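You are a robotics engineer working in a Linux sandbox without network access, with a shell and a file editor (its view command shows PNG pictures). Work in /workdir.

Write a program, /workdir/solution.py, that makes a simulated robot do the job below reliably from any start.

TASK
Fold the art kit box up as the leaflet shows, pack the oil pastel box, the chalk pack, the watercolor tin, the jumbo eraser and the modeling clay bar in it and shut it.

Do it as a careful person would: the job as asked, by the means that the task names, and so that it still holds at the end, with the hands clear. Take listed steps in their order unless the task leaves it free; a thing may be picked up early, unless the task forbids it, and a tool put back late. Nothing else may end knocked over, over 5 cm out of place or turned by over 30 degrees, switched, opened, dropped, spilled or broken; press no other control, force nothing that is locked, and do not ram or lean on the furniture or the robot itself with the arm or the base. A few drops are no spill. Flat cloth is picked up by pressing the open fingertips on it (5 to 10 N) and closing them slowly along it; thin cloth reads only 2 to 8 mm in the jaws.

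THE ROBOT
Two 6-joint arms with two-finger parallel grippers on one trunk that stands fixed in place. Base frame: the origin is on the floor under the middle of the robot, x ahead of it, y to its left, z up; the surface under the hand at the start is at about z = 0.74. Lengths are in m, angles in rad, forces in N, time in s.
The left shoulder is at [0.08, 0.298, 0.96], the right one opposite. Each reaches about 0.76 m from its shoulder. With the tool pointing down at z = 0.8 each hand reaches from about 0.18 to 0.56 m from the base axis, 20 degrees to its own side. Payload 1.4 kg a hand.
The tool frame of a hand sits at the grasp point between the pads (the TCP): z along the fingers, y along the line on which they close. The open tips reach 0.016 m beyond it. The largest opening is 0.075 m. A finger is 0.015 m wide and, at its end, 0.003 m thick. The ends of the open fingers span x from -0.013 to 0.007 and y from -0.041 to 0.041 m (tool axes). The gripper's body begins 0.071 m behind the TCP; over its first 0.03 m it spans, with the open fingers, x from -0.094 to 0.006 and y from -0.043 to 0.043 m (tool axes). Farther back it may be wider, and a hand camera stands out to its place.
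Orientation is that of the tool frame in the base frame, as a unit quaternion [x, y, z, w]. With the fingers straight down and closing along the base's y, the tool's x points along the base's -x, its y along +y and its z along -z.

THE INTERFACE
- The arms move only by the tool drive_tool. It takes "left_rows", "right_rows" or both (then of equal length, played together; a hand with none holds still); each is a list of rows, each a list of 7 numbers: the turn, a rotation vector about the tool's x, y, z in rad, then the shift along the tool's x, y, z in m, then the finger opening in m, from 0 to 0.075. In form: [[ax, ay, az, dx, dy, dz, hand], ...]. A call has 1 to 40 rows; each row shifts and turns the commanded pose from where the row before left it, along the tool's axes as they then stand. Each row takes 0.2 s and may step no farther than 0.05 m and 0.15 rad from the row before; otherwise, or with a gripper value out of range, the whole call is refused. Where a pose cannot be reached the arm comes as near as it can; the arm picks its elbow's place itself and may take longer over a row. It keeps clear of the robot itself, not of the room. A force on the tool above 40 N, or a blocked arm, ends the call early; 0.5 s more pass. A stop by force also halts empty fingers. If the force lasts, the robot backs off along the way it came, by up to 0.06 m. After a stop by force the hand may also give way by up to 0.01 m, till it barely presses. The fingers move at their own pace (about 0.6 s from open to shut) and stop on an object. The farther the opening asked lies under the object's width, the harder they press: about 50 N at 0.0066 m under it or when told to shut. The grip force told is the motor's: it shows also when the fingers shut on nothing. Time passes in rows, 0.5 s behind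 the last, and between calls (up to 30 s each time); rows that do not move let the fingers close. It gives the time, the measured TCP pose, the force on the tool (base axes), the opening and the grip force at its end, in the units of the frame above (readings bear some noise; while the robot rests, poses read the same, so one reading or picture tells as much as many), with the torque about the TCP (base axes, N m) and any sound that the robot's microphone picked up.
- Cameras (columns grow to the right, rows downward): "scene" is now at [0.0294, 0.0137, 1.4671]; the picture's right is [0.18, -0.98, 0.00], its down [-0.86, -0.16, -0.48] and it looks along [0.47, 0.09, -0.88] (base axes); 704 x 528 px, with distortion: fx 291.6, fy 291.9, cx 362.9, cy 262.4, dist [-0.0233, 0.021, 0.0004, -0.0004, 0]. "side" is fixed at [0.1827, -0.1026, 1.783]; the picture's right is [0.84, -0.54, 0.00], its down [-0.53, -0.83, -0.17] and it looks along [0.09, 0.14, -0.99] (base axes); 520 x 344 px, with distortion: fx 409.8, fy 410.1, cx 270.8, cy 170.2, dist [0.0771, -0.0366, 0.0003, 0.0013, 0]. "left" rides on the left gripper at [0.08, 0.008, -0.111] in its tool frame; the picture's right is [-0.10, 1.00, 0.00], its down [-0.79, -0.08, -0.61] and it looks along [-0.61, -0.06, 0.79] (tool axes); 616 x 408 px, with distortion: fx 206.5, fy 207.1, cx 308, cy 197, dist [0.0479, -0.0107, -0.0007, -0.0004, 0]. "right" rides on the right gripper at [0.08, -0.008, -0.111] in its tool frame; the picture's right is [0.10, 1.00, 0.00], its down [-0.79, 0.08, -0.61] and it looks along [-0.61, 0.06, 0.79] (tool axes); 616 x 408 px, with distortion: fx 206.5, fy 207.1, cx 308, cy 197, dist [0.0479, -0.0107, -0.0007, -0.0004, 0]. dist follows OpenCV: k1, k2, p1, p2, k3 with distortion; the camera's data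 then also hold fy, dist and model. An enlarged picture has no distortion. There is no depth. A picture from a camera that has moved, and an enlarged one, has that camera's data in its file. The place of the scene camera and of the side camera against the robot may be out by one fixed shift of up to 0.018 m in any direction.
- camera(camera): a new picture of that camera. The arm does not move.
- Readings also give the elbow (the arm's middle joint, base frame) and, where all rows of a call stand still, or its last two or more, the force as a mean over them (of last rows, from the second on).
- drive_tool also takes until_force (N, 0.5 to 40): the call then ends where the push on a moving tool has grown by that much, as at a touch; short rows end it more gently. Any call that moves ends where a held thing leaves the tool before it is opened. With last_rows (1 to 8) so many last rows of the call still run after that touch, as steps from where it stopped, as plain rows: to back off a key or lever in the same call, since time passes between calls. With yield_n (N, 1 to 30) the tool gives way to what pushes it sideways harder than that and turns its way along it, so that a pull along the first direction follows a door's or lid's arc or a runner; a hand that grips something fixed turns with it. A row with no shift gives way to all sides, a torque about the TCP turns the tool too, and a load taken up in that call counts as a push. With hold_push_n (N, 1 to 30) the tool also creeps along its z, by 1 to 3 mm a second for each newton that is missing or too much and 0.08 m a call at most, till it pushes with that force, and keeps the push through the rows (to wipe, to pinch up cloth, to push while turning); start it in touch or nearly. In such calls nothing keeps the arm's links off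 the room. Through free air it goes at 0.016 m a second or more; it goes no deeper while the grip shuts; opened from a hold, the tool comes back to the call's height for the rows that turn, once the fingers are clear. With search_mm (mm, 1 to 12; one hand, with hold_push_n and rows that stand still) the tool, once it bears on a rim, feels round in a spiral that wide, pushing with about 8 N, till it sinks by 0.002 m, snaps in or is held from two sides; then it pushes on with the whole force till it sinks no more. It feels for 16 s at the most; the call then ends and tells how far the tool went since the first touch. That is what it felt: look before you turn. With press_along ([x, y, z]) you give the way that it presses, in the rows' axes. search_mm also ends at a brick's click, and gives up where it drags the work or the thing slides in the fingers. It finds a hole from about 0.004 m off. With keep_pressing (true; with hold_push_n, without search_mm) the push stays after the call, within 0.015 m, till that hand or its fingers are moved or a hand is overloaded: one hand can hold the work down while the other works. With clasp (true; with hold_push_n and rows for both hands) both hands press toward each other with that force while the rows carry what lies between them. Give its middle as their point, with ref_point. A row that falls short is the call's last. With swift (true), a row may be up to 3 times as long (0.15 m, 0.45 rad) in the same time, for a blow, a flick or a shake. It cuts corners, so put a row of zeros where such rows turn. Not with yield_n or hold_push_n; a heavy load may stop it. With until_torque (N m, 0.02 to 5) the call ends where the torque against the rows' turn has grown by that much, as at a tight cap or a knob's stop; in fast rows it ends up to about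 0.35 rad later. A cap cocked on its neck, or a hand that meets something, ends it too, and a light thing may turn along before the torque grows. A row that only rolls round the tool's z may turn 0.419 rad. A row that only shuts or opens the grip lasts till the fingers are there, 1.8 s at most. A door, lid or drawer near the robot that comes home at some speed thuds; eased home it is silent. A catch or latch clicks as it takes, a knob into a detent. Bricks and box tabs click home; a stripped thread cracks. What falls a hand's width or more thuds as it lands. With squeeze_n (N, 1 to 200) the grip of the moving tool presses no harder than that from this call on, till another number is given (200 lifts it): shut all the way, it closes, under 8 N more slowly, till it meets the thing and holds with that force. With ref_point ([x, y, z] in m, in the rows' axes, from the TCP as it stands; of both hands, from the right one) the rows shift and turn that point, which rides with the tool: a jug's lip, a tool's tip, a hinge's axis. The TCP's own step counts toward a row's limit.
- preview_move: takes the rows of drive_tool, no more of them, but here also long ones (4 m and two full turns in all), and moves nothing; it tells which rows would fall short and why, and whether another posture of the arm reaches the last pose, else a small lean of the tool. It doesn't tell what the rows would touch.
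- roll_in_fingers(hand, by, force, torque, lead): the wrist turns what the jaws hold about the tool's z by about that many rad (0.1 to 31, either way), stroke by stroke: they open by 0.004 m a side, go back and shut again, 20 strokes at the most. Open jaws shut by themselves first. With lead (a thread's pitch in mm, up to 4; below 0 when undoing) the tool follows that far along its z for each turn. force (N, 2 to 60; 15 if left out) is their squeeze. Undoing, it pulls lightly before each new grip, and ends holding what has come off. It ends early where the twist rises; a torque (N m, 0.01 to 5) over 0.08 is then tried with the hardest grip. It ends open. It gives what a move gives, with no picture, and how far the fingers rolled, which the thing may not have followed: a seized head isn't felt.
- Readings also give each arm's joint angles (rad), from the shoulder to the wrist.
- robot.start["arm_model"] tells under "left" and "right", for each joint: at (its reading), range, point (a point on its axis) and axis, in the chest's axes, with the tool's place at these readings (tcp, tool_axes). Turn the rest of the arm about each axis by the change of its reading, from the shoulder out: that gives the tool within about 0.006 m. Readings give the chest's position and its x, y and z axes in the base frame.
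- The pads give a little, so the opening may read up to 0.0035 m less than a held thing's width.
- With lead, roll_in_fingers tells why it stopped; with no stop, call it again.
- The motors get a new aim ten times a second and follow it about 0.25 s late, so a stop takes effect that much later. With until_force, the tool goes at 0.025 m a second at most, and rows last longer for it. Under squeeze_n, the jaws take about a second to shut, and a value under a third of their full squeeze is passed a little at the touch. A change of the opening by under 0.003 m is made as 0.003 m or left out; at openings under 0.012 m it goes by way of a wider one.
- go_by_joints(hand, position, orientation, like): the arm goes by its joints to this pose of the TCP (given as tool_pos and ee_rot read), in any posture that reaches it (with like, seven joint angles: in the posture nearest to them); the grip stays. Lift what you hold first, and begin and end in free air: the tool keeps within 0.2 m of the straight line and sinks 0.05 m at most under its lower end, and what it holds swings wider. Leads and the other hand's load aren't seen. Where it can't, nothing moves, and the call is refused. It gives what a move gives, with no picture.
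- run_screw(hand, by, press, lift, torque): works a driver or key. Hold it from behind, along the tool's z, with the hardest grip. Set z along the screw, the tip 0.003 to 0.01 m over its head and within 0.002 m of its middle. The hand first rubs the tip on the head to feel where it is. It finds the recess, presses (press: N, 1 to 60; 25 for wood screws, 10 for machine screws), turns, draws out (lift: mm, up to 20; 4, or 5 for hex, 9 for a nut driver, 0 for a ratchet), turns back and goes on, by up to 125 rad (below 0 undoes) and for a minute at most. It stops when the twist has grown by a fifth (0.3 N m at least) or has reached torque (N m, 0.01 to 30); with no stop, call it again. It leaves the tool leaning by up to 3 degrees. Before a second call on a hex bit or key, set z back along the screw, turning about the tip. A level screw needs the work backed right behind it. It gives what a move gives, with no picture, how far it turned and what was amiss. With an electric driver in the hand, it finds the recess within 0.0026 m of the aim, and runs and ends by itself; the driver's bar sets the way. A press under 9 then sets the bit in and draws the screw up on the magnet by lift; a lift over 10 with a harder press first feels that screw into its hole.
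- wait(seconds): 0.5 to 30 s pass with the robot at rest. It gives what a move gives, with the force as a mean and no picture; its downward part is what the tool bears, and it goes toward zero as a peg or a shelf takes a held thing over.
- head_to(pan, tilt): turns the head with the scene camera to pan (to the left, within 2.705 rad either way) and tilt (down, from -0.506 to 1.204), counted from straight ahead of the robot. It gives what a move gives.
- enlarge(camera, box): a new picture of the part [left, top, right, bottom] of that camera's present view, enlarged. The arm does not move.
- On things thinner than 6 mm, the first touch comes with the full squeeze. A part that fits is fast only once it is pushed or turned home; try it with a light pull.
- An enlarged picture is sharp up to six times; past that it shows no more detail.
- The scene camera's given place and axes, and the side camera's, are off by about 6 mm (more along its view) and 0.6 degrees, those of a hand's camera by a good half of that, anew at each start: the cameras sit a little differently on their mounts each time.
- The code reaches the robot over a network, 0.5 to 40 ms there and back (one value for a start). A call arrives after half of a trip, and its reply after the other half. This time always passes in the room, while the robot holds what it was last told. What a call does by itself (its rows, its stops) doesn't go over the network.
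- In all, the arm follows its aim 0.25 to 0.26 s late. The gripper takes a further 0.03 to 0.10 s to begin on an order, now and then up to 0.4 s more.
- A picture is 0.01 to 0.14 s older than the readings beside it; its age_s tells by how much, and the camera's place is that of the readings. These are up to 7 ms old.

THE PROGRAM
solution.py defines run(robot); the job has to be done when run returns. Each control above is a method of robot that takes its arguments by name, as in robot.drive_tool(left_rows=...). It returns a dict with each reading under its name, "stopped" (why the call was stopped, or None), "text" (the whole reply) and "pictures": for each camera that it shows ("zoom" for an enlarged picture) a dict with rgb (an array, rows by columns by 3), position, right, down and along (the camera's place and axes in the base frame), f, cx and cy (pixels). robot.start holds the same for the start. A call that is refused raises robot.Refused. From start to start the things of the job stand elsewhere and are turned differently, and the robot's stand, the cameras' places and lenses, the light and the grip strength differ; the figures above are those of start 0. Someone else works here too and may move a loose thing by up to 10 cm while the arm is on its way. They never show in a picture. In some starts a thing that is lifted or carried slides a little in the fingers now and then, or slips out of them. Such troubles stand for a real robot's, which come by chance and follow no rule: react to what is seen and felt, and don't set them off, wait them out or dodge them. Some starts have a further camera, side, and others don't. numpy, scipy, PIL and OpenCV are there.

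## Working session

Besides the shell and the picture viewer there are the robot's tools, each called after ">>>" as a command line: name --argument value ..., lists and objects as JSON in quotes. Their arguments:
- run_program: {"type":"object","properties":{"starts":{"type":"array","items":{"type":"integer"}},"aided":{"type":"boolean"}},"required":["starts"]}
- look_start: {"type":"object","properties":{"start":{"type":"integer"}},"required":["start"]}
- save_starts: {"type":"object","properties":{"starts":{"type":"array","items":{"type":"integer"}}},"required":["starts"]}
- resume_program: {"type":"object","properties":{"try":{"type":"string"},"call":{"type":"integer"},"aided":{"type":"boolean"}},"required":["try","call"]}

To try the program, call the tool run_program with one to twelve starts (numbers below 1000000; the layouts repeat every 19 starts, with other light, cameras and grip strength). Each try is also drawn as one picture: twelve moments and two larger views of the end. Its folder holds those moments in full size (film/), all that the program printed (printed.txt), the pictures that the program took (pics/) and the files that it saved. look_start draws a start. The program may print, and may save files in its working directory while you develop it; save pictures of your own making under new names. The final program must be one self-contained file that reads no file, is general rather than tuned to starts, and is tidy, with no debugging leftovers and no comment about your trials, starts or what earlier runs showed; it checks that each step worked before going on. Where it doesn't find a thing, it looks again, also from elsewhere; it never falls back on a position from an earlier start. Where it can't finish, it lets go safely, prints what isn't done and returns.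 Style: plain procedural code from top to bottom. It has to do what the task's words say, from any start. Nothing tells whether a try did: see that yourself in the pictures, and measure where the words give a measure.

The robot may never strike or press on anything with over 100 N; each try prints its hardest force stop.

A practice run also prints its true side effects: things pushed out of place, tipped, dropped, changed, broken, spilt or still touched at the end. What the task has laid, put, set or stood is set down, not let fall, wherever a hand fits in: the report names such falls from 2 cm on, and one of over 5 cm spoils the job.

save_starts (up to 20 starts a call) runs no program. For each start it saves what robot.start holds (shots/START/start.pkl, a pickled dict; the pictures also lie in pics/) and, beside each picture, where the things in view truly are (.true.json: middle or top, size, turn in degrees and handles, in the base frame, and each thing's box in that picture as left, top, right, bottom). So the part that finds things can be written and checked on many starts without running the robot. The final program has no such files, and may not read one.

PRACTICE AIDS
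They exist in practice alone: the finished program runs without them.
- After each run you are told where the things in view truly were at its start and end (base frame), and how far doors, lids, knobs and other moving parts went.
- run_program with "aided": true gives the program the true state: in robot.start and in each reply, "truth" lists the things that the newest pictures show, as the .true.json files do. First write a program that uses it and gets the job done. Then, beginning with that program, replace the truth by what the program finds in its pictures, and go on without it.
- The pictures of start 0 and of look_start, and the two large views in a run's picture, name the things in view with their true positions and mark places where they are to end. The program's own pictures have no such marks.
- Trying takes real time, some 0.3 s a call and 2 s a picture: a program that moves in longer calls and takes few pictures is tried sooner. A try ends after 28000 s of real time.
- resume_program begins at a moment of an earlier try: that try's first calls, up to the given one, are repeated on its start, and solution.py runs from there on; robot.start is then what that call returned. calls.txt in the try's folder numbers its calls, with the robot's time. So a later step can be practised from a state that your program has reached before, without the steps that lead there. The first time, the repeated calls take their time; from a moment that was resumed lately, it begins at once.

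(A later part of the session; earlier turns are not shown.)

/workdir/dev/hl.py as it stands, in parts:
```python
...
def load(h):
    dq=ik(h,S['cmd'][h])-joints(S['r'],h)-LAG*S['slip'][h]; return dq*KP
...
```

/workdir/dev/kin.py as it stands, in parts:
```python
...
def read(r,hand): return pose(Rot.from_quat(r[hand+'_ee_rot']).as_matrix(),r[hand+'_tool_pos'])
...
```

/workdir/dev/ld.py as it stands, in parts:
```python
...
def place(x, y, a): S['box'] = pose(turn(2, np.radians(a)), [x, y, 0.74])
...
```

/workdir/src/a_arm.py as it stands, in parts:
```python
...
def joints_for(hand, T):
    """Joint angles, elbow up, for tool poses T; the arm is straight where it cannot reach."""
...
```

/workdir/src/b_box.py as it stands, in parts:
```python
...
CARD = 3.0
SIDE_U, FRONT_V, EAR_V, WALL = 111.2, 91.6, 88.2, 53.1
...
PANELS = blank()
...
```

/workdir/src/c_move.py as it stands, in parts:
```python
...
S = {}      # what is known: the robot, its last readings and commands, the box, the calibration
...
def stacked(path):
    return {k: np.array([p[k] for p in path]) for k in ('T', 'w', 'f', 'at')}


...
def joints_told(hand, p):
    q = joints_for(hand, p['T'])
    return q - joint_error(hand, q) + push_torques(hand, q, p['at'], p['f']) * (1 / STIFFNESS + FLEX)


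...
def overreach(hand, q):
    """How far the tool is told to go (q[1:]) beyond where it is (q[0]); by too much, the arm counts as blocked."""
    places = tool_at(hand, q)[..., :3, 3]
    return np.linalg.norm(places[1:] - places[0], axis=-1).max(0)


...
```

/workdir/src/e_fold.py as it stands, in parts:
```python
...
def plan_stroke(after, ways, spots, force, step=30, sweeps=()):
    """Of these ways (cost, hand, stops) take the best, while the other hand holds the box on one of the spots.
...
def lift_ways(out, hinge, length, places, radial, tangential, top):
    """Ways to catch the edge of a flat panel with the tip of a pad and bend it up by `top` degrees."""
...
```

```bash
cd /workdir; cat dev/ld.py; cat src/d_see.py | sed -n 215,381p
```

```text
# load the src files with a start-9 calibration, for offline planning
import sys, numpy as np
exec(''.join(open(f'/workdir/src/{n}.py').read() for n in ('a_arm', 'b_box', 'c_move', 'd_see', 'e_fold', 'f_pack', 'g_main')))
np.set_printoptions(precision=2, suppress=True, linewidth=200)
def ints(a): return '[' + ' '.join(f'{x:.0f}' for x in a) + ']'
S['offset'] = {h: np.zeros(6) for h in HANDS}
S['sag'] = {h: np.radians([0, 0.1, 0.1, 0.5, 0, 0]) for h in HANDS}
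S['packed'] = set(); S['supplies'] = {}; S['leaflet'] = pose(np.eye(3), [0.9, 0, 0.74]); S['leaflet width'] = 0.4
S['failures'] = 0; S['dice'] = np.random.default_rng(0)
S['floor'] = {'left': 0, 'right': 0}
def place(x, y, a): S['box'] = pose(turn(2, np.radians(a)), [x, y, 0.74])
DONE = {'far': 90, 'near': 90, 'far front': 90, 'near front': 90, 'far back': 83, 'near back': 83, 'front': 90, 'top': 82, 'inner': 98}
S['angles'] = {n: 0 for n in PANELS} | DONE
import pickle, time, copy, glob
def load_views(d):
    V = pickle.load(open(d + '/views.pkl', 'rb'))
    for v in V:
        v['rgb'] = cv2.imdecode(v['png'], 1); v['light'] = np.log(v['rgb'].mean(2, dtype=np.float32) + 20)
    return V
def load_log(d): return pickle.load(open(d + '/log.pkl', 'rb'))
def drawn(v, box, row, eye, w=None):
    fr = frames_for(row); seen = np.flatnonzero(np.any(rim_in_sight(box, fr, eye, np.arange(len(RIM))), 0)); sp, ways = rim_pixels(v, box, fr, eye, seen)
    c = contrast(v, sp, ways, 2); ok = in_picture(v, sp); im = cv2.resize(v['rgb'], None, fx=2, fy=2, interpolation=cv2.INTER_CUBIC)
    for p, k in zip(sp[ok], c[ok]): cv2.circle(im, (int(p[0] * 2), int(p[1] * 2)), 2, (0, 255, 0) if k > 0.3 else (255, 0, 0), -1)
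    return im
sys.path.insert(0, '/workdir/dev'); from viz import montage
    box, angles, eyes = model(settle(views, model, mean, mean, spread, (7, 5, 3.5, 2.5))[None])
    S['box'], S['angles'] = box[0], S['angles'] | dict(zip(CREASES, angles[0]))
    return [eye[0] for eye in eyes]


def match(views, eyes):
    """The share of the box's outline along which the views show a change of colour."""
    frames, found = frames_for(angle_row()), []
    for view, eye in zip(views, eyes):
        outline = np.flatnonzero(rim_in_sight(S['box'], frames, eye, np.arange(len(RIM)))[0])
        spots, ways = rim_pixels(view, S['box'], frames, eye, outline)
        sigma = max(2 * view['scale'], 0.8)
        colours = cv2.split(cv2.GaussianBlur(np.log(view['rgb'].astype(np.float32) + 20), (0, 0), 0.7 * sigma))
        steps = [sample(colour, spots - sigma * ways) - sample(colour, spots + sigma * ways) for colour in colours]
        found += list(np.abs(steps).max(0)[in_picture(view, spots)] > 0.09)
    return sum(found) / max(len(found), 250)


def locate(views, names, shifted):
    """Find the box in the views of the head and of the parked hands."""
    if shifted:
        search_box(views, 24, 8, names)
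    search_angles(views, names)
    eyes = refine_box(views, names)
    skew = {view['camera']: S['skew'][view['camera']] @ np.linalg.inv(view['eye']) @ eye for view, eye in zip(views[1:], eyes[1:])}
    return dict(match=match(views, eyes), box=S['box'], angles=S['angles'], skew=skew)


def box_views(points):
    views = [take_view(camera, np.r_[points - 0.02, points + 0.02]) for camera in ('scene', *HANDS)]
    return views[:1] + [dict(view, eye=view['eye'] @ S['skew'][view['camera']]) for view in views[1:]]


def find_box(names, expected):
    """Seek the box where and as it should be, then all over the table."""
    fixed = LATCHED if S['angles']['inner'] > 80 else {}
    box, old, views = S['box'], S['angles'] | fixed, box_views(box_points(expected))
    fits = []
    for angles, reach in [(old | expected, 24), (old | expected, 0), (old | expected, 144)] + [(old, 144)] * bool(expected):
        S.update(box=box, angles=angles)
        if reach > 100:
            search_box([table_view(), *views[1:]], reach, 44, names)
            moved = distance(S['box'], box)[0] > 0.02
            fit = locate(box_views(box_points(old, expected)) if moved else views, [name for name in CREASES if name not in fixed], True)
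        else:
            fit = locate(views, names, reach > 0)
        fits.append((fit['match'] - 0.04 * (reach > 100), fit))
        if fits[-1][0] > 0.86:
            break
    rating, fit = max(fits, key=lambda fit: fit[0])
    S.update(fit if rating > 0.7 else dict(box=box, angles=old))
    return rating > 0.7


def look(names=(), expected={}):
    """From the parked hands and the head, see where the box is and how far these creases are folded.
    If it is not found, the hands look again from higher up."""
    park()
    for height in (0.35, 0.42, 0):
        if find_box(names, expected):
            return
        travel({h: aloft(h, parked(h), TABLE + height) for h in HANDS})
    raise Trouble('the box is not to be seen')


def find_leaflet(view):
    """The leaflet's foot is the straight line beyond the blank that is bright behind and dark in front."""
    def steps(rows, ys):
        foot = carry(slid(S['box'], rows)[:, None], grid([0], ys, [0.005]))
        spots = pixels(view, foot, view['eye'])
        return contrast(view, spots, np.array([0, 1]), 6) * in_picture(view, spots) * (panel_at(in_box(foot + 0.008 * U)) < 0)

    turned = np.degrees(np.arctan2(S['box'][1, 0], S['box'][0, 0]))
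    rows = grid(np.arange(130, 400, 3.), [0], span(40, 2))
    rows = np.c_[heading(rows[:, 2:] - turned)[:, :2] * rows[:, :1], rows[:, 2] - turned]
    row = best_of(rows, lambda rows: steps(rows, span(0.25, 0.01)).sum(1))
    ys = span(0.5, 0.01)
    runs = label(median_filter(steps(row[None], ys)[0], 9) > 0.3)[0]
    ys = ys[runs == np.bincount(runs, runs > 0).argmax()]
    S['leaflet'], S['leaflet width'] = slid(S['box'], row) @ pose(np.eye(3), ys.mean() * V), np.ptp(ys) + 0.02


# ---------------------------------------------------------------- calibrating

def view_stops(hand, tips, points, count):
    """Unlike postures, with the fingertips at one of these places, from which a hand's camera sees the points."""
    tilts = [-Z] + [swing(t, -Z, heading(a)) for t in (18, 36) for a in range(0, 360, 45)]
    R = np.array([axes(z, heading(a)) for z in tilts for a in range(0, 360, 30)])
    T = pose(R, tips[:, None] - R @ TIP).reshape(-1, 4, 4)
    q = joints_for(hand, T)
    c = balls(hand, q, 0)
    rays = carry(np.linalg.inv(T @ S['mount'][hand])[:, None], points)
    x, y = np.moveaxis(rays[..., :2] / np.maximum(rays[..., 2:], 0.01), -1, 0)
    sight = ((np.abs(x) < 1.4) & (y > -0.9) & (np.abs(x) > 0.2 + y) & (y < 0.4)).mean(1)
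    sight *= (margin(q) > 0.12) & (room_around(c) > 0.045) & (c[..., 2] - RADII > TABLE + 0.07).all(1)
    good = sight >= min(0.45, sight.max())
    T, q = T[good], q[good] * [3, 3, 2, 2, 2, 1]
    apart, chosen = cdist(q, q), [sight[good].argmax()]
    while len(chosen) < count:
        chosen.append(apart[chosen].min(0).argmax())
    return [dict(parked(hand), T=T[k]) for k in sorted(chosen, key=lambda k: q[k, 5])]


def fit_calibration(views):
    """Find the joints' errors, the cameras' mounts and the blank's place from these views of the flat blank."""
    def model(x):
        arms = dict(zip(HANDS, np.moveaxis(x[:, 9:45].reshape(-1, 2, 3, 6), 0, 2)))
        mounts = {h: S['mount'][h] @ nudge(arms[h][2]) for h in HANDS} | {'scene': S['mount']['scene'] @ nudge(x[:, 3:9])}
        eyes = []
        for k, view in enumerate(views):
            eye, h = mounts[view['camera']], view['camera']
            if h in HANDS:
                q = view['joints']
                eye = tool_at(h, q + np.radians(arms[h][0] + arms[h][1] * weight_torques(h, q))) @ eye
            eyes.append(eye @ nudge(x[:, 45 + 6 * k:51 + 6 * k]))
        return slid(S['box'], x), angle_row(), eyes

    mean = np.r_[np.zeros(9), np.tile(np.r_[np.zeros(6), np.degrees(SAG), np.zeros(6)], 2), np.zeros(6 * len(views))]
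    arm = [2] * 6 + [0.01, 0.05, 0.05, 0.15, 0.15, 0.1] + [0.35] * 3 + [3] * 3
    spread = np.r_[30, 30, 3, [0.6] * 3, [12] * 3, arm, arm, ([0.06] * 3 + [0.3] * 3) * len(views)]
    x, tries = mean.copy(), grid(span(10, 1.25), span(10, 1.25), span(5, 2.5), [0], [0], span(20, 20))
    for k, eye in enumerate(model(mean[None])[2]):
        if views[k]['camera'] in HANDS:
            x[45 + 6 * k:51 + 6 * k] = best_of(tries, lambda rows: support(
                views[k], S['box'], angle_row(), eye @ nudge(rows), 5, np.arange(0, len(RIM), 3)))
    x = settle(views, model, x, mean, spread, (12, 12, 8, 6, 4, 3, 2.5, 2.5))
    box, _, eyes = model(x[None])
    S['box'], S['mount']['scene'] = box[0], S['mount']['scene'] @ nudge(x[3:9])
    for h, (offset, sag, mount) in zip(HANDS, x[9:45].reshape(2, 3, 6)):
        S['offset'][h], S['sag'][h], S['mount'][h] = np.radians(offset), np.radians(sag), S['mount'][h] @ nudge(mount)
    return x, eyes


def calibrate():
    """Find the flat blank and the leaflet, and learn from the blank how the arms and cameras truly stand."""
    park()
    call('head_to', pan=-0.15, tilt=1.12)
    S['mount']['scene'] = camera_pose(call('camera', camera='scene')['pictures']['scene'])
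    for _ in range(3):
        table = table_view()
        search_box([table], 240, 60)
        find_leaflet(table)
        views = [take_view(camera, box_points()) for camera in ('scene', *HANDS)]
        for hand in HANDS:
            for p in view_stops(hand, in_room(grid([-100, 0, 90], [-220, -110, 0, 110], [90, 150])), box_points()[RIM_BEYOND < 0][::8], 9):
                travel({hand: p})
                views.append(take_view(hand, box_points()))
            travel({hand: parked(hand)})
        before, table = S['box'], table_view()
        search_box([table], 144, 44)
        if np.all(np.array(distance(before, S['box'])) < [0.007, 0.04]):
            break
    S['dev'] = fit_calibration(views)[0]
    find_leaflet(dict(table, eye=S['mount']['scene']))
    for h in HANDS:
        S['aim'][h]['T'] = true_pose(h)


def begin(robot):
    S.update(robot=robot, reading=robot.start, told={}, aim={}, slip={}, box=pose(np.eye(3), [0.42, -0.12, TABLE]),
             angles=dict.fromkeys(PANELS, 0), offset=dict.fromkeys(HANDS, np.zeros(6)), sag=dict.fromkeys(HANDS, SAG),
             floor=dict.fromkeys(HANDS, 0), skew=dict.fromkeys(HANDS, np.eye(4)), supplies={}, packed=set(), missed=set(), failures=0, dice=np.random.default_rng(0))
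    S['lens'] = {camera: dict(f=p['f'], cx=p['cx'], cy=p['cy'], size=np.array(p['rgb'].shape[1::-1]))
                 for camera, p in robot.start['pictures'].items()}
    S['mount'] = {h: np.linalg.inv(read_pose(h)) @ camera_pose(robot.start['pictures'][h]) for h in HANDS}
    for h in HANDS:
        start_from_reading(h)
```

```bash
cd /workdir; for s in 42 28 22; do echo "=== $s"; grep -n -E "^(==|trouble|TROUBLE|CRASH|found|way|seen|look|calib)" runs/104_start$s/out.txt | cut -c1-175 | tail -42; done
```

```text
=== 42
233:look 32 @415 m0.97 0.411 -0.087 -28  | err [-0 -1] -0.2
234:found 418 {'pastel': '[184 152]err [1 2] -1'} missing set()
235:found 419 {'chalk': '[437 -113]err [-2 1] 0', 'clay': '[408 -151]err [-1 1] -1', 'watercolor': '[462 -70]err [-4 -1] 0', 'jumbo': '[386 -22]err [-0 -1] -1'} missing set()
236:== 1094.5 loose ['oil pastel box']
237:trouble: no posture found
238:look 33 @424 m0.97 0.411 -0.087 -28  | err [0 -1] -0.2
239:found 427 {'pastel': '[184 150]err [1 1] -2'} missing set()
240:found 428 {'clay': '[408 -151]err [-1 1] -1', 'chalk': '[437 -113]err [-2 1] 0', 'watercolor': '[463 -70]err [-3 -1] 0', 'jumbo': '[386 -22]err [-0 -1] -1'} missing set()
241:== 1106.0 loose ['oil pastel box']
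242:trouble: no posture found
243:look 34 @433 m0.97 0.411 -0.087 -28  | err [0 -1] -0.2
244:found 436 {'pastel': '[184 150]err [1 1] -1'} missing set()
245:found 437 {'chalk': '[437 -113]err [-2 1] 0', 'clay': '[408 -151]err [-1 1] -1', 'watercolor': '[463 -70]err [-3 -1] 0', 'jumbo': '[386 -22]err [-0 -1] -1'} missing set()
246:== 1117.5 loose ['oil pastel box']
247:trouble: no posture found
248:look 35 @442 m0.97 0.411 -0.087 -28  | err [0 -1] -0.2
249:found 445 {'pastel': '[184 150]err [1 1] -2'} missing set()
250:found 446 {'clay': '[408 -151]err [-1 1] -1', 'chalk': '[437 -113]err [-2 1] 0', 'watercolor': '[463 -70]err [-3 -1] 0', 'jumbo': '[386 -22]err [-0 -1] -1'} missing set()
251:== 1129.1 loose ['oil pastel box']
252:trouble: no posture found
253:look 36 @451 m0.97 0.411 -0.087 -28  | err [0 -1] -0.2
254:found 454 {'pastel': '[184 150]err [1 1] -2'} missing set()
255:found 455 {'chalk': '[437 -113]err [-2 1] 0', 'clay': '[408 -151]err [-1 1] -1', 'watercolor': '[463 -70]err [-3 -1] 0', 'jumbo': '[386 -22]err [-0 -1] -1'} missing set()
256:== 1140.5 loose ['oil pastel box']
257:trouble: no posture found
258:look 37 @460 m0.96 0.411 -0.087 -28  | err [-0 -1] -0.2
259:found 463 {'pastel': '[184 152]err [1 2] -2'} missing set()
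260:found 464 {'clay': '[408 -151]err [-1 1] -1', 'chalk': '[437 -113]err [-2 1] 0', 'watercolor': '[463 -70]err [-3 -1] 0', 'jumbo': '[386 -22]err [-0 -1] -1'} missing set()
261:== 1151.8 loose ['oil pastel box']
262:trouble: no posture found
263:look 38 @469 m0.97 0.411 -0.087 -28  | err [0 -1] -0.2
264:found 472 {'pastel': '[183 150]err [-0 1] -2'} missing set()
265:found 473 {'chalk': '[437 -113]err [-2 1] 0', 'clay': '[408 -151]err [-1 1] -1', 'watercolor': '[463 -70]err [-3 -1] 0', 'jumbo': '[386 -22]err [-0 -1] -1'} missing set()
266:== 1163.1 loose ['oil pastel box']
267:trouble: no posture found
268:look 39 @478 m0.97 0.411 -0.087 -28 near_back=77(82) | err [0 -1] -0.2
269:found 481 {'pastel': '[184 150]err [1 1] -1'} missing set()
270:found 482 {'clay': '[408 -151]err [-1 1] -1', 'chalk': '[437 -113]err [-2 1] 0', 'watercolor': '[463 -70]err [-3 -1] 0', 'jumbo': '[386 -22]err [-0 -1] -1'} missing set()
271:== 1174.9 loose ['oil pastel box']
272:trouble: no posture found
273:look 40 @487 m0.97 0.412 -0.087 -28 near_back=77(82) | err [0 -1] -0.2
274:TROUBLE 487 could not pack: oil pastel box
=== 28
96:look 13 @210 m0.99 0.398 -0.118 -5 front=89(90) top=83(77) inner=97(102) far=90(90) far_front=100(90) near=91(90) near_front=94(90) | err [-0 -0] -0.5
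97:== 544.0 back {'back': 4, 'lid': 5}
103:look 14 @222 m1.00 0.398 -0.118 -5 top=83(78) back=-0(-0) lid=4(4) far_front=90(90) | err [-0 -0] -0.4
104:== 567.9 back {'back': 4, 'lid': 5}
110:look 15 @234 m1.00 0.398 -0.118 -5 top=83(78) back=-0(-0) lid=5(5) | err [-0 0] -0.4
111:== 592.2 back move
114:look 16 @240 m0.97 0.393 -0.086 -8  | err [1 1] -0.6
115:== 619.9 back {'back': 20, 'lid': 23}
120:look 17 @250 m0.98 0.393 -0.089 -8 top=83(78) back=25(26) lid=17(15) | err [-0 0] -0.7
121:== 650.1 back move
124:look 18 @256 m0.95 0.414 -0.080 -23  | err [0 -1] -0.5
125:== 668.1 back {'back': 42, 'lid': 27}
130:look 19 @267 m0.97 0.414 -0.078 -23 back=42(41) lid=16(17) far_back=83(91) near_back=84(91) | err [0 1] -0.5
131:== 701.3 far wing {'far wing': 70}
136:look 20 @277 m0.94 0.414 -0.078 -24 far_wing=71(71) | err [-0 0] -0.7
137:== 733.4 far wing {'far wing': 99}
142:look 21 @287 m0.95 0.411 -0.080 -25 far_wing=98(98) | err [0 -0] -0.6
143:== 761.1 near wing {'near wing': 70}
148:look 22 @297 m0.93 0.411 -0.080 -25 near_wing=79(70) | err [0 0] -0.7
149:== 792.8 near wing move
152:look 23 @303 m0.93 0.436 -0.079 -31 near_wing=79(70) | err [0 -1] -0.6
153:== 812.0 near wing move
156:look 24 @309 m0.93 0.418 -0.078 -16 near_wing=79(70) | err [-0 0] -0.3
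157:== 831.2 near wing {'near wing': 99}
161:trouble: no way for the arms: right hand would fall short: row 4, 5 (row 4: the arm would meet the robot's body; short by 0.014 m and 0.017 rad; another posture of the arm
163:look 25 @340 m0.93 0.418 -0.078 -16 back=41(59) lid=14(21) near_wing=79(172) | err [226 237] -38.0
164:== 896.2 near wing move
168:look 26 @367 m0.93 0.430 -0.080 -36 near_wing=79(104) | err [244 125] -56.5
169:== 949.7 near wing {'near wing': 99}
175:look 27 @410 m0.93 0.430 -0.080 -36 near_wing=79(104) | err [244 125] -56.5
176:== 1028.7 near wing move
180:look 28 @437 m0.93 0.443 -0.080 -36 near_wing=79(104) | err [253 117] -56.5
181:== 1092.0 near wing {'near wing': 99}
187:look 29 @480 m0.93 0.443 -0.080 -36 near_wing=79(104) | err [253 117] -56.5
188:== 1179.3 near wing move
192:look 30 @507 m0.93 0.430 -0.080 -36 near_wing=79(104) | err [244 125] -56.5
193:== 1236.3 near wing {'near wing': 99}
199:look 31 @550 m0.93 0.430 -0.080 -36 near_wing=79(104) | err [244 125] -56.5
200:== 1324.1 near wing move
204:look 32 @577 m0.93 0.430 -0.080 -36 near_wing=79(104) | err [244 125] -56.5
205:== 1386.2 near wing move
208:CRASH les'] | fixed, box_views(box_points(expected))
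=== 22
186:== 991.5 far wing {'far wing': 99}
191:look 29 @381 m0.76 0.412 -0.084 -26 far_wing=9(98) | err [-0 -1] -0.2
192:== 1026.9 far wing {'far wing': 70}
197:look 30 @391 m0.93 0.411 -0.085 -27 far_wing=99(98) | err [-1 -1] -0.3
198:== 1076.0 near wing move
201:look 31 @397 m0.94 0.437 -0.076 -28  | err [-1 -0] -0.3
202:== 1100.8 near wing {'near wing': 70}
207:look 32 @407 m0.93 0.438 -0.077 -28 near_wing=70(69) | err [-1 -0] -0.1
208:== 1134.7 near wing move
211:look 33 @413 m0.93 0.437 -0.073 -20  | err [-0 0] -0.3
212:== 1157.5 near wing move
215:look 34 @419 m0.93 0.460 -0.073 -24  | err [-0 -0] -0.4
216:== 1181.3 near wing {'near wing': 99}
221:look 35 @429 m0.92 0.461 -0.071 -22 near_wing=97(97) | err [-1 0] -0.3
222:== 1213.0 flap {'back': 5, 'lid': 22, 'flap': 58}
227:look 36 @441 m0.79 0.462 -0.071 -23 back=7(7) lid=16(17) flap=57(56) | err [-0 0] -0.5
228:found 446 {'watercolor': '[463 332]err [-5 -5] -1', 'chalk': '[413 284]err [-1 -2] 0', 'pastel': '[342 250]err [-1 -3] 0', 'jumbo': '[524 360]err [-4 -3] 0', 'clay': '[556
229:found 447 {} missing set()
230:== 1265.2 loose ['chalk pack', 'watercolor tin', 'modeling clay bar', 'oil pastel box', 'jumbo eraser']
231:way chalk pack left 1.0
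232:seen chalk pack [-4 3] err [-5 1] 0
233:way chalk pack left 1.0
239:way watercolor tin left 0.9
240:seen watercolor tin [-12 15] err [-16 10] 1
241:way watercolor tin left 0.9
247:way modeling clay bar left 1.6
248:seen modeling clay bar [-7 13] err [-19 14] 0
249:way modeling clay bar left 1.6
255:way oil pastel box left 0.3
256:seen oil pastel box [-4 3] err [-69 -157] 0
257:way oil pastel box left 0.3
263:way jumbo eraser left 0.3
264:seen jumbo eraser [-17 14] err [-91 -157] -1
265:way jumbo eraser left 0.3
266:seen jumbo eraser [12 -5] err [-79 -162] 0
267:way jumbo eraser left 0.3
273:look 37 @508 m0.94 0.395 -0.239 -26  | err [-0 1] -0.4
274:found 509 {} missing set()
275:found 510 {'chalk': '[419 -259]err [-4 2] 1', 'clay': '[492 -148]err [-5 0] 2', 'pastel': '[380 -81]err [-5 -0] 0', 'jumbo': '[429 -9]err [-7 -2] 0'} missing {'watercolor 
276:== 1414.2 loose ['modeling clay bar', 'oil pastel box', 'jumbo eraser']
277:way modeling clay bar right 1.0
278:CRASH ge()
```

```bash
cd /workdir; sed -n 143,163p runs/104_start28/out.txt | cut -c1-420; echo; sed -n 228,272p runs/104_start22/out.txt | cut -c1-200; echo; grep -n -E "^(==|trouble)" runs/104_start22/out.txt | cut -c1-70 | head -32 | awk '{printf "%s; ", $0}'
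```

```text
== 761.1 near wing {'near wing': 70}
plan 2.28 right [-155 -218 180] [[0.81, -0.53, 0.25], [0.47, 0.35, -0.81]] [  0. -20.   3.] [[0.18, 0.95, -0.27], [-0.0, -0.28, -0.96]]
290 push |l [-4 -21 4] e[-4 -1 -1] F[-1 1 -18] w0 |r [-132 -200 135] e[0 1 -4] F[-6 -3 7] w50 |box [2 -4 1] -26 0 lid=16
291 fold |l [-4 -22 4] e[-4 -2 -1] F[-1 1 -18] w0 |r [-88 -185 146] e[3 -0 -5] F[0 0 3] w2 |box [2 -4 1] -26 0 back=38 lid=17 near_wing=128
293 off |l [-7 -19 9] e[-7 1 -6] F[-0 -0 3] w0 |box [2 -4 1] -26 0 back=40 near_wing=70
look 22 @297 m0.93 0.411 -0.080 -25 near_wing=79(70) | err [0 0] -0.7
== 792.8 near wing move
plan carry right [112 0 76]
299 left |r [142 0 65] e[-0 -0 -11] F[0 0 -0] w30 |box [25 8 1] -32 0 lid=16
look 23 @303 m0.93 0.436 -0.079 -31 near_wing=79(70) | err [0 -1] -0.6
== 812.0 near wing move
plan carry right [111 0 76]
305 left |r [87 21 69] e[-3 1 -8] F[0 0 0] w30 |box [-13 -13 1] -17 0 far=90 far_back=87
look 24 @309 m0.93 0.418 -0.078 -16 near_wing=79(70) | err [-0 0] -0.3
== 831.2 near wing {'near wing': 99}
plan 3.34 right [-178 -190 184] [[-0.41, 0.91, -0.05], [0.29, 0.08, -0.95]] [-50. -50.   3.] [[-0.51, 0.82, -0.24], [-0.0, -0.28, -0.96]]
312 push |l [-58 -54 5] e[-8 -4 0] F[-2 1 -18] w0 |r [-155 -176 150] e[-2 4 -6] F[-2 -2 6] w34 |box [2 -5 1] -17 0 
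313 fold |l [-56 -53 4] e[-6 -3 -0] F[-2 1 -17] w0 |r [-86 -201 135] e[-3 0 -6] F[-4 -6 10] w5 |box [2 -3 1] -16 0 near_wing=172
trouble: no way for the arms: right hand would fall short: row 4, 5 (row 4: the arm would meet the robot's body; short by 0.014 m and 0.017 rad; another posture of the arm reaches the last pose)
LOOK FAILED
look 25 @340 m0.93 0.418 -0.078 -16 back=41(59) lid=14(21) near_wing=79(172) | err [226 237] -38.0

found 446 {'watercolor': '[463 332]err [-5 -5] -1', 'chalk': '[413 284]err [-1 -2] 0', 'pastel': '[342 250]err [-1 -3] 0', 'jumbo': '[524 360]err [-4 -3] 0', 'clay': '[556 406]err [-13 1] -3'} missing
found 447 {} missing set()
== 1265.2 loose ['chalk pack', 'watercolor tin', 'modeling clay bar', 'oil pastel box', 'jumbo eraser']
way chalk pack left 1.0
seen chalk pack [-4 3] err [-5 1] 0
way chalk pack left 1.0
plan chalk pack left [[-0.88, 0.0, -0.47], [0.47, -0.0, -0.88]]
450 down |l [-197 310 9] e[-9 0 -0] F[1 -1 0] w66 |box [22 2 1] -23 0 lid=17
451 grip |l [-196 312 9] e[-8 2 -1] F[0 -1 0] w44 |box [22 2 1] -23 0 
452 over |l [27 -15 8] e[-11 -0 -8] F[-1 0 3] w44 |box [22 2 1] -23 0 far_back=84
453 land |l [29 -15 8] e[-9 -0 2] F[1 -0 -2] w44 |box [22 2 1] -23 0 
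way watercolor tin left 0.9
seen watercolor tin [-12 15] err [-16 10] 1
way watercolor tin left 0.9
plan watercolor tin left [[-0.88, 0.0, -0.47], [0.47, -0.0, -0.88]]
457 down |l [-181 382 9] e[-9 1 -1] F[0 -1 1] w62 |box [23 2 1] -23 0 
458 grip |l [-180 383 8] e[-8 2 -2] F[-0 -1 2] w40 |box [23 2 1] -23 0 
459 over |l [28 38 8] e[-8 -0 -8] F[-1 -0 2] w40 |box [23 2 1] -23 0 
460 land |l [31 38 6] e[-5 -0 0] F[0 -0 -2] w40 |box [23 2 1] -23 0 
way modeling clay bar left 1.6
seen modeling clay bar [-7 13] err [-19 14] 0
way modeling clay bar left 1.6
plan modeling clay bar left [[-0.88, 0.0, -0.47], [0.47, -0.0, -0.88]]
464 down |l [-119 486 10] e[-9 -0 0] F[-0 -1 2] w50 |box [23 2 1] -23 0 
465 grip |l [-120 486 7] e[-10 0 -3] F[-0 -1 3] w29 |box [23 2 1] -23 0 
466 over |l [44 -70 57] e[22 -8 41] F[3 -2 -8] w28 |box [25 -165 1] -31 0 
467 land |l [43 -70 57] e[21 -8 51] F[3 -1 -9] w28 |box [25 -165 1] -31 0 
way oil pastel box left 0.3
seen oil pastel box [-4 3] err [-69 -157] 0
way oil pastel box left 0.3
plan oil pastel box left [[0.0, 0.98, -0.17], [-0.0, -0.17, -0.98]]
471 down |l [-249 252 7] e[-9 1 -2] F[-0 -1 3] w72 |box [24 -168 1] -31 0 back=11 lid=15
472 grip |l [-248 252 7] e[-9 2 -3] F[-0 -1 4] w50 |box [24 -168 1] -31 0 
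473 over |l [-65 -29 22] e[-7 -1 6] F[1 -0 -2] w50 |box [25 -176 1] -28 0 top=82 inner=98
474 land |l [-65 -34 12] e[-7 -6 6] F[0 0 -2] w50 |box [22 -180 1] -26 0 
way jumbo eraser left 0.3
seen jumbo eraser [-17 14] err [-91 -157] -1
way jumbo eraser left 0.3
seen jumbo eraser [12 -5] err [-79 -162] 0
way jumbo eraser left 0.3
plan jumbo eraser left [[-0.98, 0.0, -0.17], [0.17, -0.0, -0.98]]
480 down |l [-126 426 11] e[-8 -2 1] F[-0 -1 2] w48 |box [22 -180 1] -26 0 
481 grip |l [-125 427 8] e[-7 -1 -2] F[-0 -1 3] w25 |box [22 -180 1] -26 0 
482 over |l [-67 43 11] e[-11 -2 -5] F[-0 0 3] w25 |box [22 -180 1] -26 0 
483 land |l [-66 44 6] e[-10 -1 0] F[0 -0 -1] w25 |box [22 -180 1] -26 0 

4:== 95.7 far {'near': 14}; 11:== 135.0 far {'near': 14}; 15:trouble: no way for the arms: left hand would fall short: row 1, 2,; 17:== 159.8 far move; 21:== 182.7 far {'near': 14}; 28:== 207.4 far {'far': 14}; 35:== 243.1 far {'far': 86, 'far front': -28, 'far back': -28}; 41:== 287.3 far {'far': 86, 'far front': -28, 'far back': -28}; 47:== 322.6 near {'near': 14}; 54:== 356.6 near move; 58:== 399.4 near {'near': 14}; 65:== 422.9 near {'near': 14}; 69:trouble: stopped in row 8 (right hand): the force on the tool passe; 71:== 449.7 near {'near': 14}; 78:== 500.5 near {'near': 86, 'near front': -28, 'near back': -28}; 84:== 551.7 far front {'near back': 83}; 91:== 578.7 far front {'near front': 83}; 97:== 603.3 far front {'far back': 83}; 103:== 628.6 far front move; 107:== 646.5 far front {'far front': 83}; 113:== 670.4 far front {'far front': 83}; 119:== 694.3 inner {'front': 10, 'top': 4, 'inner': 3}; 126:== 722.9 inner {'front': 10, 'top': 4, 'inner': 3}; 133:== 749.6 inner {'front': 10, 'top': 54, 'inner': 3}; 139:== 780.8 inner {'front': 43, 'top': 55, 'inner': 3}; 145:== 807.7 inner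 {'far': 90, 'near': 90, 'far front': 90, 'near fron; 157:== 842.9 back {'back': 4, 'lid': 5}; 164:== 865.3 back {'back': 20, 'lid': 23}; 170:== 894.4 back move; 174:== 911.0 back {'back': 42, 'lid': 27}; 180:== 960.2 far wing {'far wing': 70}; 186:== 991.5 far wing {'far wing': 99}; 
```

```bash
cd /workdir; grep -n -E "^(==|trouble|found|way|seen|plan drag|.*dragged)" runs/104_start42/out.txt | cut -c1-150 | sed -n 1,62p
```

```text
3:found 47 {'chalk': '[264 146]err [2 -2] 0', 'watercolor': '[334 166]err [1 -2] -1', 'clay': '[455 180]err [1 -3] 0', 'jumbo': '[398 161]err [-0 -3] 
4:== 99.0 far {'far': 14}
11:== 142.8 far move
12:plan drag right [0 -70 16] [74 82 0] [[-0.76, 0.65, 0.11], [-0.14, 0.0, -0.99]]
13:63 dragged |r [74 11 16] e[-0 -1 -1] F[0 0 0] w0 |box [61 69 1] -359 0 
15:== 173.2 far {'far': 14}
22:== 216.0 far {'far': 86, 'far front': -28, 'far back': -28}
28:== 263.8 near move
32:== 280.7 near {'near': 14}
39:== 306.8 near {'near': 14}
46:== 330.7 near move
50:== 348.9 near {'near': 14}
57:== 379.9 near {'near': 86, 'near front': -28, 'near back': -28}
63:== 422.7 far front {'far front': 83}
69:== 450.7 near back {'near back': 83}
75:== 480.2 near front {'near front': 83}
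81:== 504.6 far back {'far back': 83}
87:== 534.8 inner {'front': 10, 'top': 4, 'inner': 3}
94:== 560.9 inner {'front': 10, 'top': 4, 'inner': 3}
101:== 587.8 inner {'front': 10, 'top': 54, 'inner': 3}
107:== 623.6 inner move
111:== 639.4 inner {'front': 43, 'top': 55, 'inner': 3}
117:== 667.1 inner {'far': 90, 'near': 90, 'far front': 90, 'near front': 90, 'front': 90, 'top': 82, 'inner': 97}
129:== 698.4 back {'back': 4, 'lid': 5}
136:== 722.0 back {'back': 20, 'lid': 23}
142:== 754.6 back move
146:== 771.2 back {'back': 42, 'lid': 27}
152:== 803.0 far wing {'far wing': 70}
158:== 834.2 far wing {'far wing': 99}
164:== 861.7 near wing {'near wing': 70}
170:== 895.6 near wing {'near wing': 99}
176:== 926.9 flap {'back': 5, 'lid': 22, 'flap': 58}
182:found 354 {'chalk': '[263 146]err [1 -1] 0', 'watercolor': '[334 166]err [1 -1] -1', 'clay': '[455 180]err [1 -2] 0', 'jumbo': '[398 161]err [0 -2
183:found 355 {} missing set()
184:== 964.3 loose ['chalk pack', 'watercolor tin', 'modeling clay bar', 'oil pastel box', 'jumbo eraser']
185:way chalk pack left 0.9
186:seen chalk pack [1 -1] err [2 -2] -1
187:way chalk pack left 0.9
193:way watercolor tin left 0.7
194:seen watercolor tin [0 3] err [1 1] 0
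195:way watercolor tin left 0.7
201:way modeling clay bar left 0.9
202:seen modeling clay bar [-1 8] err [0 5] 0
203:way modeling clay bar left 0.9
209:way jumbo eraser left 0.0
210:seen jumbo eraser [1 4] err [2 1] 0
211:way jumbo eraser left 0.0
217:trouble: no posture found
219:found 391 {'pastel': '[184 152]err [1 2] -2'} missing set()
220:found 392 {'clay': '[408 -151]err [-1 1] -1', 'chalk': '[437 -113]err [-2 1] 0', 'watercolor': '[462 -70]err [-4 -1] 0', 'jumbo': '[386 -22]err [-
221:== 1060.8 loose ['oil pastel box']
222:trouble: no posture found
224:found 400 {'pastel': '[184 152]err [1 2] -2'} missing set()
225:found 401 {'chalk': '[437 -113]err [-2 1] 0', 'clay': '[408 -151]err [-1 1] -1', 'watercolor': '[462 -70]err [-4 -1] 0', 'jumbo': '[386 -22]err [-
226:== 1072.1 loose ['oil pastel box']
227:trouble: no posture found
229:found 409 {'pastel': '[184 152]err [1 2] -2'} missing set()
230:found 410 {'clay': '[408 -151]err [-1 1] -1', 'chalk': '[437 -113]err [-2 1] 0', 'watercolor': '[462 -70]err [-4 -1] 0', 'jumbo': '[386 -22]err [-
231:== 1083.3 loose ['oil pastel box']
232:trouble: no posture found
234:found 418 {'pastel': '[184 152]err [1 2] -1'} missing set()
235:found 419 {'chalk': '[437 -113]err [-2 1] 0', 'clay': '[408 -151]err [-1 1] -1', 'watercolor': '[462 -70]err [-4 -1] 0', 'jumbo': '[386 -22]err [-
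```

```bash
cd /workdir; cp -r src bak/src_1020; cat > dev/t_lift.py <<'E'
exec(open('/workdir/dev/ld.py').read())
print = lambda *a: sys.stdout.write(' '.join(str(x) for x in a) + '\n')
S['angles'] = {n: 0 for n in PANELS}
for P in [(0.405,-0.1,-8),(0.408,-0.028,-36),(0.348,-0.221,17),(0.451,-0.14,-28),(0.478,-0.107,-14),(0.371,-0.05,2),(0.463,-0.25,-1),(0.43,-0.1,-8),(0.43,-0.14,10)]:
    place(*P)
    for side,out in (('far',U),('near',-U)):
        s=f'{P} {side}:'
        for radial in (9.5,12):
          s+=' ||'
          for pl in (0,-30,30):
            spots=[(*(d*out+(pl+w)*np.cross(Z,out)+CARD*Z),(30-d)/200+abs(w)/30) for d in (-70,-45,-20,5,30) for w in (-15,0,15)]
            try:
                p=plan_stroke({side:14},lift_ways(out,SIDE_U,52.6,(pl,),radial,5.5,42),spots,(radial-4)*out-18*Z)
                st_=stacked([x for v in p['stops'].values() for x in v]); q=np.array([joints_for(p['hand'],st_['T']),joints_told(p['hand'],st_)])
                s+=f" {p['hand'][0]}{p['cost']:.1f} o{overreach(p['hand'],q).max()*1000:.0f} d{p['spot']@out:.0f}"
            except Trouble: s+=' ---'
        print(s)
E
time python3 dev/t_lift.py
```

```text
(0.405, -0.1, -8) far: || r2.0 o89 d-45 r2.1 o90 d-45 --- || r3.0 o107 d-45 r3.2 o109 d-45 ---
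(0.405, -0.1, -8) near: || l1.8 o99 d5 l2.6 o100 d-70 l2.8 o99 d30 || l3.6 o115 d30 l3.6 o109 d30 l4.5 o115 d30
(0.408, -0.028, -36) far: || r1.3 o76 d-20 r1.5 o75 d-20 r1.8 o80 d-20 || r1.3 o92 d-45 r1.6 o91 d-45 r2.0 o97 d-20
(0.408, -0.028, -36) near: || l2.5 o105 d-20 l2.9 o108 d-20 l2.6 o102 d-20 || l4.4 o125 d-70 l4.7 o129 d-20 l4.4 o122 d-45
(0.348, -0.221, 17) far: || --- --- r3.4 o96 d-45 || --- --- ---
(0.348, -0.221, 17) near: || --- --- --- || --- --- ---
(0.451, -0.14, -28) far: || r2.3 o86 d-70 r2.1 o87 d-70 --- || r3.1 o104 d-70 r3.1 o106 d-70 ---
(0.451, -0.14, -28) near: || l2.7 o117 d30 l3.0 o98 d-20 l2.9 o115 d5 || l4.5 o137 d5 l5.2 o140 d-20 l4.6 o135 d5
(0.478, -0.107, -14) far: || --- --- --- || --- --- ---
(0.478, -0.107, -14) near: || l2.8 o114 d30 l3.1 o110 d5 l3.3 o113 d30 || l5.0 o133 d5 l4.8 o128 d5 l4.9 o131 d30
(0.371, -0.05, 2) far: || r1.9 o89 d5 r1.8 o90 d5 --- || r3.8 o107 d5 r3.2 o109 d-45 ---
(0.371, -0.05, 2) near: || --- --- --- || --- --- ---
(0.463, -0.25, -1) far: || --- --- --- || --- --- ---
(0.463, -0.25, -1) near: || --- --- --- || --- --- ---
(0.43, -0.1, -8) far: || --- --- --- || --- --- ---
(0.43, -0.1, -8) near: || l2.4 o103 d30 l2.4 o103 d30 l2.7 o102 d-45 || l3.7 o119 d30 l4.1 o121 d30 l4.7 o119 d30
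(0.43, -0.14, 10) far: || --- --- --- || --- --- ---
(0.43, -0.14, 10) near: || --- r4.7 o115 d5 --- || --- l4.0 o101 d5 ---
real	1m50.897s
user	1m33.321s
sys	0m16.739s
```

```bash
cd /workdir; for s in 22 33 37; do echo == $s; grep -E "feel|trouble| down | left \|" runs/104_start$s/out.txt | cut -c1-135; done; python3 - <<'E'
import pickle
L=pickle.load(open('/workdir/runs/104_start22/log.pkl','rb'))
for i,e in enumerate(L):
    if e['r'].get('stopped'): print(i,e['name'],e['r']['text'][:700])
E
```

```text
== 22
51 feel |l [-179 71 4] e[-6 1 4] F[1 -0 -6] w75 |box [21 -2 1] -14 0 
63 feel |l [-176 33 3] e[-3 -2 2] F[1 -0 -6] w75 |box [22 -1 1] -15 0 
trouble: no way for the arms: left hand would fall short: row 1, 2, 3, 4, 5 (row 1: the arm would meet the other arm; short by 0.003 m 
80 feel |l [-179 36 4] e[-6 1 1] F[1 -0 -5] w75 |box [21 -1 1] -15 0 
93 feel |r [171 -34 -0] e[-1 1 -0] F[1 0 -6] w75 |box [21 0 1] -17 0 
132 feel |r [-175 -73 1] e[-2 -3 1] F[0 0 -5] w75 |box [21 1 1] -19 0 
142 left |r [87 4 72] e[-1 -3 -3] F[-0 -0 2] w30 |box [6 -27 1] -2 0 far=91
150 feel |l [-178 76 -0] e[-5 6 -4] F[0 0 -2] w75 |box [20 -5 1] -2 0 
162 feel |l [-179 37 -1] e[-6 2 -2] F[0 0 -3] w75 |box [21 -5 1] -5 0 
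trouble: stopped in row 8 (right hand): the force on the tool passed its limit at 40 N (the readings are from after the stop); the comm
174 feel |l [-170 68 4] e[2 -2 4] F[-1 -1 -6] w74 |box [21 -4 1] -8 0 
227 left |r [81 29 72] e[-3 0 -4] F[-0 -0 1] w30 |box [-1 21 2] -9 0 far=91
255 feel |l [-5 210 0] e[-5 -0 -2] F[0 -0 -4] w75 |box [21 -3 1] -9 0 
267 feel |l [-33 211 1] e[-8 1 -1] F[1 -0 -4] w74 |box [21 -4 1] -9 0 
316 feel |r [-1 -368 1] e[-1 3 1] F[1 -1 -7] w75 |box [21 -4 1] -8 0 
336 left |r [111 -11 72] e[0 1 -5] F[0 0 -1] w30 |box [23 13 1] -24 0 back=25 lid=18
393 left |l [-85 23 71] e[-2 -0 -6] F[0 -0 0] w30 |box [42 24 1] -28 0 lid=16
409 left |l [-110 -19 70] e[-7 -2 -6] F[-0 0 2] w30 |box [20 7 1] -21 0 lid=14
415 left |l [-81 15 70] e[-3 3 -6] F[0 -0 1] w30 |box [43 10 1] -24 0 
450 down |l [-197 310 9] e[-9 0 -0] F[1 -1 0] w66 |box [22 2 1] -23 0 lid=17
457 down |l [-181 382 9] e[-9 1 -1] F[0 -1 1] w62 |box [23 2 1] -23 0 
464 down |l [-119 486 10] e[-9 -0 0] F[-0 -1 2] w50 |box [23 2 1] -23 0 
471 down |l [-249 252 7] e[-9 1 -2] F[-0 -1 3] w72 |box [24 -168 1] -31 0 back=11 lid=15
480 down |l [-126 426 11] e[-8 -2 1] F[-0 -1 2] w48 |box [22 -180 1] -26 0 
== 33
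57 feel |r [169 -71 -4] e[-4 -1 -4] F[0 0 -4] w75 |box [6 10 1] -7 0 
75 feel |l [-176 -3 -4] e[-3 -3 -4] F[-0 0 -3] w75 |box [5 11 1] -20 0 
87 feel |r [170 -69 -3] e[-2 1 -1] F[0 0 -5] w75 |box [5 10 1] -20 0 
109 left |l [-94 -19 72] e[-3 1 -2] F[0 -0 1] w30 |box [12 36 2] -7 0 near=89 near_back=-43
117 feel |r [170 -70 -4] e[-3 -0 -1] F[0 0 -4] w75 |box [8 10 1] -7 0 
129 feel |r [172 -33 -3] e[-0 2 -0] F[0 -0 -5] w75 |box [5 10 1] -15 0 
trouble: stopped in row 8 (right hand): the force on the tool passed its limit at 40 N (the readings are from after the stop) (hand on 
140 left |l [-77 -30 58] e[2 3 -15] F[-3 -1 3] w30 |box [34 -3 2] -15 0 far=2 near=87
149 feel |r [161 -33 -1] e[-12 2 2] F[2 -0 -5] w75 |box [8 11 1] -15 0 far=-0
160 left |l [-117 4 57] e[4 4 -16] F[-3 -1 3] w30 |box [1 25 2] -8 0 near=86
168 feel |r [165 -64 -3] e[-8 6 -1] F[1 -1 -5] w75 |box [7 10 1] -8 0 
181 feel |r [165 4 -1] e[-8 4 2] F[1 -0 -6] w75 |box [7 11 1] -20 0 far=-0
== 37
51 feel |l [-175 33 3] e[-2 -2 3] F[0 0 -6] w74 |box [9 7 1] -27 0 
73 left |l [-177 -80 72] e[-2 2 -5] F[-0 -0 1] w30 |box [-57 -30 2] -7 0 near=89
82 feel |r [170 -67 -3] e[-2 3 -3] F[-0 -0 -4] w75 |box [9 3 1] -7 0 
93 left |r [-85 -21 73] e[1 -3 -1] F[-0 0 1] w30 |box [28 0 2] -8 0 
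101 feel |r [170 -69 -2] e[-3 1 -1] F[0 -0 -4] w75 |box [9 3 1] -8 0 
111 left |r [-101 -29 71] e[-1 -2 -3] F[-0 -0 2] w30 |box [15 -2 2] -8 0 near=90
119 feel |r [173 -69 -3] e[-0 1 -1] F[0 -0 -5] w75 |box [9 3 1] -8 0 
129 left |l [-90 -27 75] e[-2 -1 -2] F[0 0 0] w30 |box [23 0 2] -8 0 
137 feel |r [168 -36 -3] e[-5 -1 -1] F[0 0 -5] w75 |box [9 2 1] -8 0 
trouble: stopped in row 5 (right hand): the arm was blocked (hand on something outside); the commanded pose is now the measured one
146 left |l [-103 -8 62] e[3 2 -15] F[-2 -1 2] w30 |box [16 3 1] -4 0 near=88
152 left |r [-117 13 85] e[-10 3 12] F[5 4 -14] w30 |box [-3 -14 2] -19 0 near=92
161 feel |r [160 -3 1] e[-13 -3 4] F[2 0 -7] w75 |box [11 5 1] -19 0 
172 left |r [-113 -48 88] e[-9 -0 13] F[4 -1 -9] w30 |box [-6 -9 2] -1 0 
164 drive_tool time: 442.5
left_tool_pos: [0.2909, -0.1035, 0.7812]
left_ee_rot: [0.765, 0.63, -0.049, 0.121]
left_force: [0.6, 0.2, 0.2]
left_moment: [0.0, 0.09, 0.04]
left_gripper_width: 0.075
left_grasp_force: 0.1
left_joint angles: [1.094, 0.82, 0.0, 1.471, 0.593, 1.527, -0.665]
left_elbow: [0.1581, 0.1109, 1.14]
right_tool_pos: [0.3984, -0.1552, 0.7559]
right_ee_rot: [0.0, 0.965, 0.249, -0.085]
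right_force: [2.1, 0.4, 2.6]
right_moment: [0.1, 0.03, -0.01]
right_gripper_width: 0.0
right_grasp_force: 0.0
right_joint angles: [0.161, 0.897, 0.0, 1.597, 0.747, 1.047, 0.134]
right_elbow: [0.2831, -0.2641, 1.125]
left joints allow a turn about the tool's z of: [1.396, -2.793]
chest position: [0.0001, 0.0001,
198 drive_tool time: 570.3
left_tool_pos: [0.4429, -0.1406, 0.777]
left_ee_rot: [0.376, 0.889, -0.159, 0.207]
left_force: [-2.0, 1.5, 1.1]
left_mean force: [-1.21, 0.97, 11.57]
left_moment: [-0.01, -0.03, 0.03]
left_gripper_width: 0.0
left_grasp_force: 36.6
left_joint angles: [0.819, 1.138, 0.0, 0.932, 0.557, 1.452, 0.049]
left_elbow: [0.2371, 0.11, 1.0711]
right_tool_pos: [0.3316, -0.1789, 0.7921]
right_ee_rot: [-0.599, 0.763, 0.03, 0.243]
right_force: [0.2, 0.7, 1.7]
right_mean force: [-3.49, -4.83, 8.36]
right_moment: [0.0, 0.01, -0.03]
right_gripper_width: 0.0174
right_grasp_force: 0.0
right_joint angles: [0.44, 0.145, 0.0, 2.576, -0.049, 1.407, -0.853]
right_elbow: [0.112, -0.2749, 1.2209]
right joint
```

```bash
cd /workdir; grep -l resync src/x*.py; cat > /tmp/q.py <<'E'
import pickle,glob,numpy as np
exec(open('/workdir/dev/ld.py').read())
n=0
for d in sorted(glob.glob('/workdir/runs/*'))[::-1]:
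    try: L=pickle.load(open(d+'/log.pkl','rb'))
    except Exception: continue
    idx=[i for i,e in enumerate(L) if e['name']=='go_by_joints']
    if idx:
        i=idx[-1]; h=L[i]['kw']['hand']
        print(d,idx[-6:],h,np.round(L[i]['kw']['position'],4),L[i]['r'][h+'_tool_pos'],L[i]['r']['stopped'], L[i]['r']['time']-L[i-1]['r'].get('time',0))
        n+=1
        if n>7: break
L=pickle.load(open('/workdir/runs/104_start22/log.pkl','rb'))
for i in (164,198): print(L[i]['r']['stopped'])
import collections
c=collections.Counter()
for d in glob.glob('/workdir/runs/10[0-4]*')+glob.glob('/workdir/runs/09*'):
    try: L=pickle.load(open(d+'/log.pkl','rb'))
    except Exception: continue
    for i,e in enumerate(L):
        if e['r'].get('stopped'): print(d[-11:],i,e['r']['stopped'][:230])
E
python3 /tmp/q.py; grep -h -i -m2 "preview" runs/00[2-9]*/printed.txt | cut -c1-400 | head
```

```text
/workdir/runs/081_start9 [1, 2] right [ 0.28 -0.46  1.02] [0.2791, -0.4577, 1.0222] None 0.7000000000000455
/workdir/runs/080_start9 [1, 2] right [ 0.28 -0.46  1.02] [0.276, -0.4586, 1.0226] None 0.7000000000000455
/workdir/runs/079_start9 [1, 2] right [ 0.28 -0.46  1.02] [0.2775, -0.4572, 1.0239] None 0.6999999999999318
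/workdir/runs/078_start9 [1, 2] right [ 0.28 -0.46  0.9 ] [0.2754, -0.4612, 0.901] None 0.7000000000000455
/workdir/runs/077_start9 [1, 2] right [ 0.38 -0.19  0.77] [0.3829, -0.1927, 0.7678] None 0.6999999999999886
/workdir/runs/076_start9 [1, 2] right [ 0.38 -0.19  0.77] [0.3829, -0.1927, 0.7678] None 0.6999999999999886
/workdir/runs/075_start9 [1, 2] right [ 0.39 -0.15  0.76] [0.3887, -0.1491, 0.7647] None 0.6999999999999886
/workdir/runs/074_start9 [1, 2] right [ 0.39 -0.15  0.76] [0.3888, -0.1488, 0.7648] None 0.6999999999999886
stopped in row 8 (right hand): the force on the tool passed its limit at 40 N (the readings are from after the stop); the commanded pose is now the measured one
stopped in row 30 (right hand): the held thing left the tool; the commanded pose is now the measured one
104_start22 164 stopped in row 8 (right hand): the force on the tool passed its limit at 40 N (the readings are from after the stop); the commanded pose is now the measured one
104_start22 198 stopped in row 30 (right hand): the held thing left the tool; the commanded pose is now the measured one
104_start37 138 stopped in row 5 (right hand): the arm was blocked (hand on something outside); the commanded pose is now the measured one
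104_start33 131 stopped in row 8 (right hand): the force on the tool passed its limit at 40 N (the readings are from after the stop) (hand on the other arm); the commanded pose is now the measured one
094_start18 84 stopped in row 8 (right hand): the arm was blocked; the commanded pose is now the measured one
094_start18 94 stopped in row 10 (left hand): the force on the tool passed its limit at 40 N (the readings are from after the stop); the commanded pose is now the measured one
/091_start9 4 stopped in row 23 (left hand): the force on the tool passed its limit at 40 N (the readings are from after the stop); the commanded pose is now the measured one
094_start10 123 stopped in row 3 (left hand): the arm was blocked (hand on something outside); the commanded pose is now the measured one
/097_start9 21 stopped in row 1 (right hand): the held thing left the tool; the commanded pose is now the measured one
/097_start9 22 stopped in row 2 (right hand): the held thing left the tool; the commanded pose is now the measured one
094_start12 71 stopped in row 10 (left hand): the arm was blocked; the commanded pose is now the measured one
```

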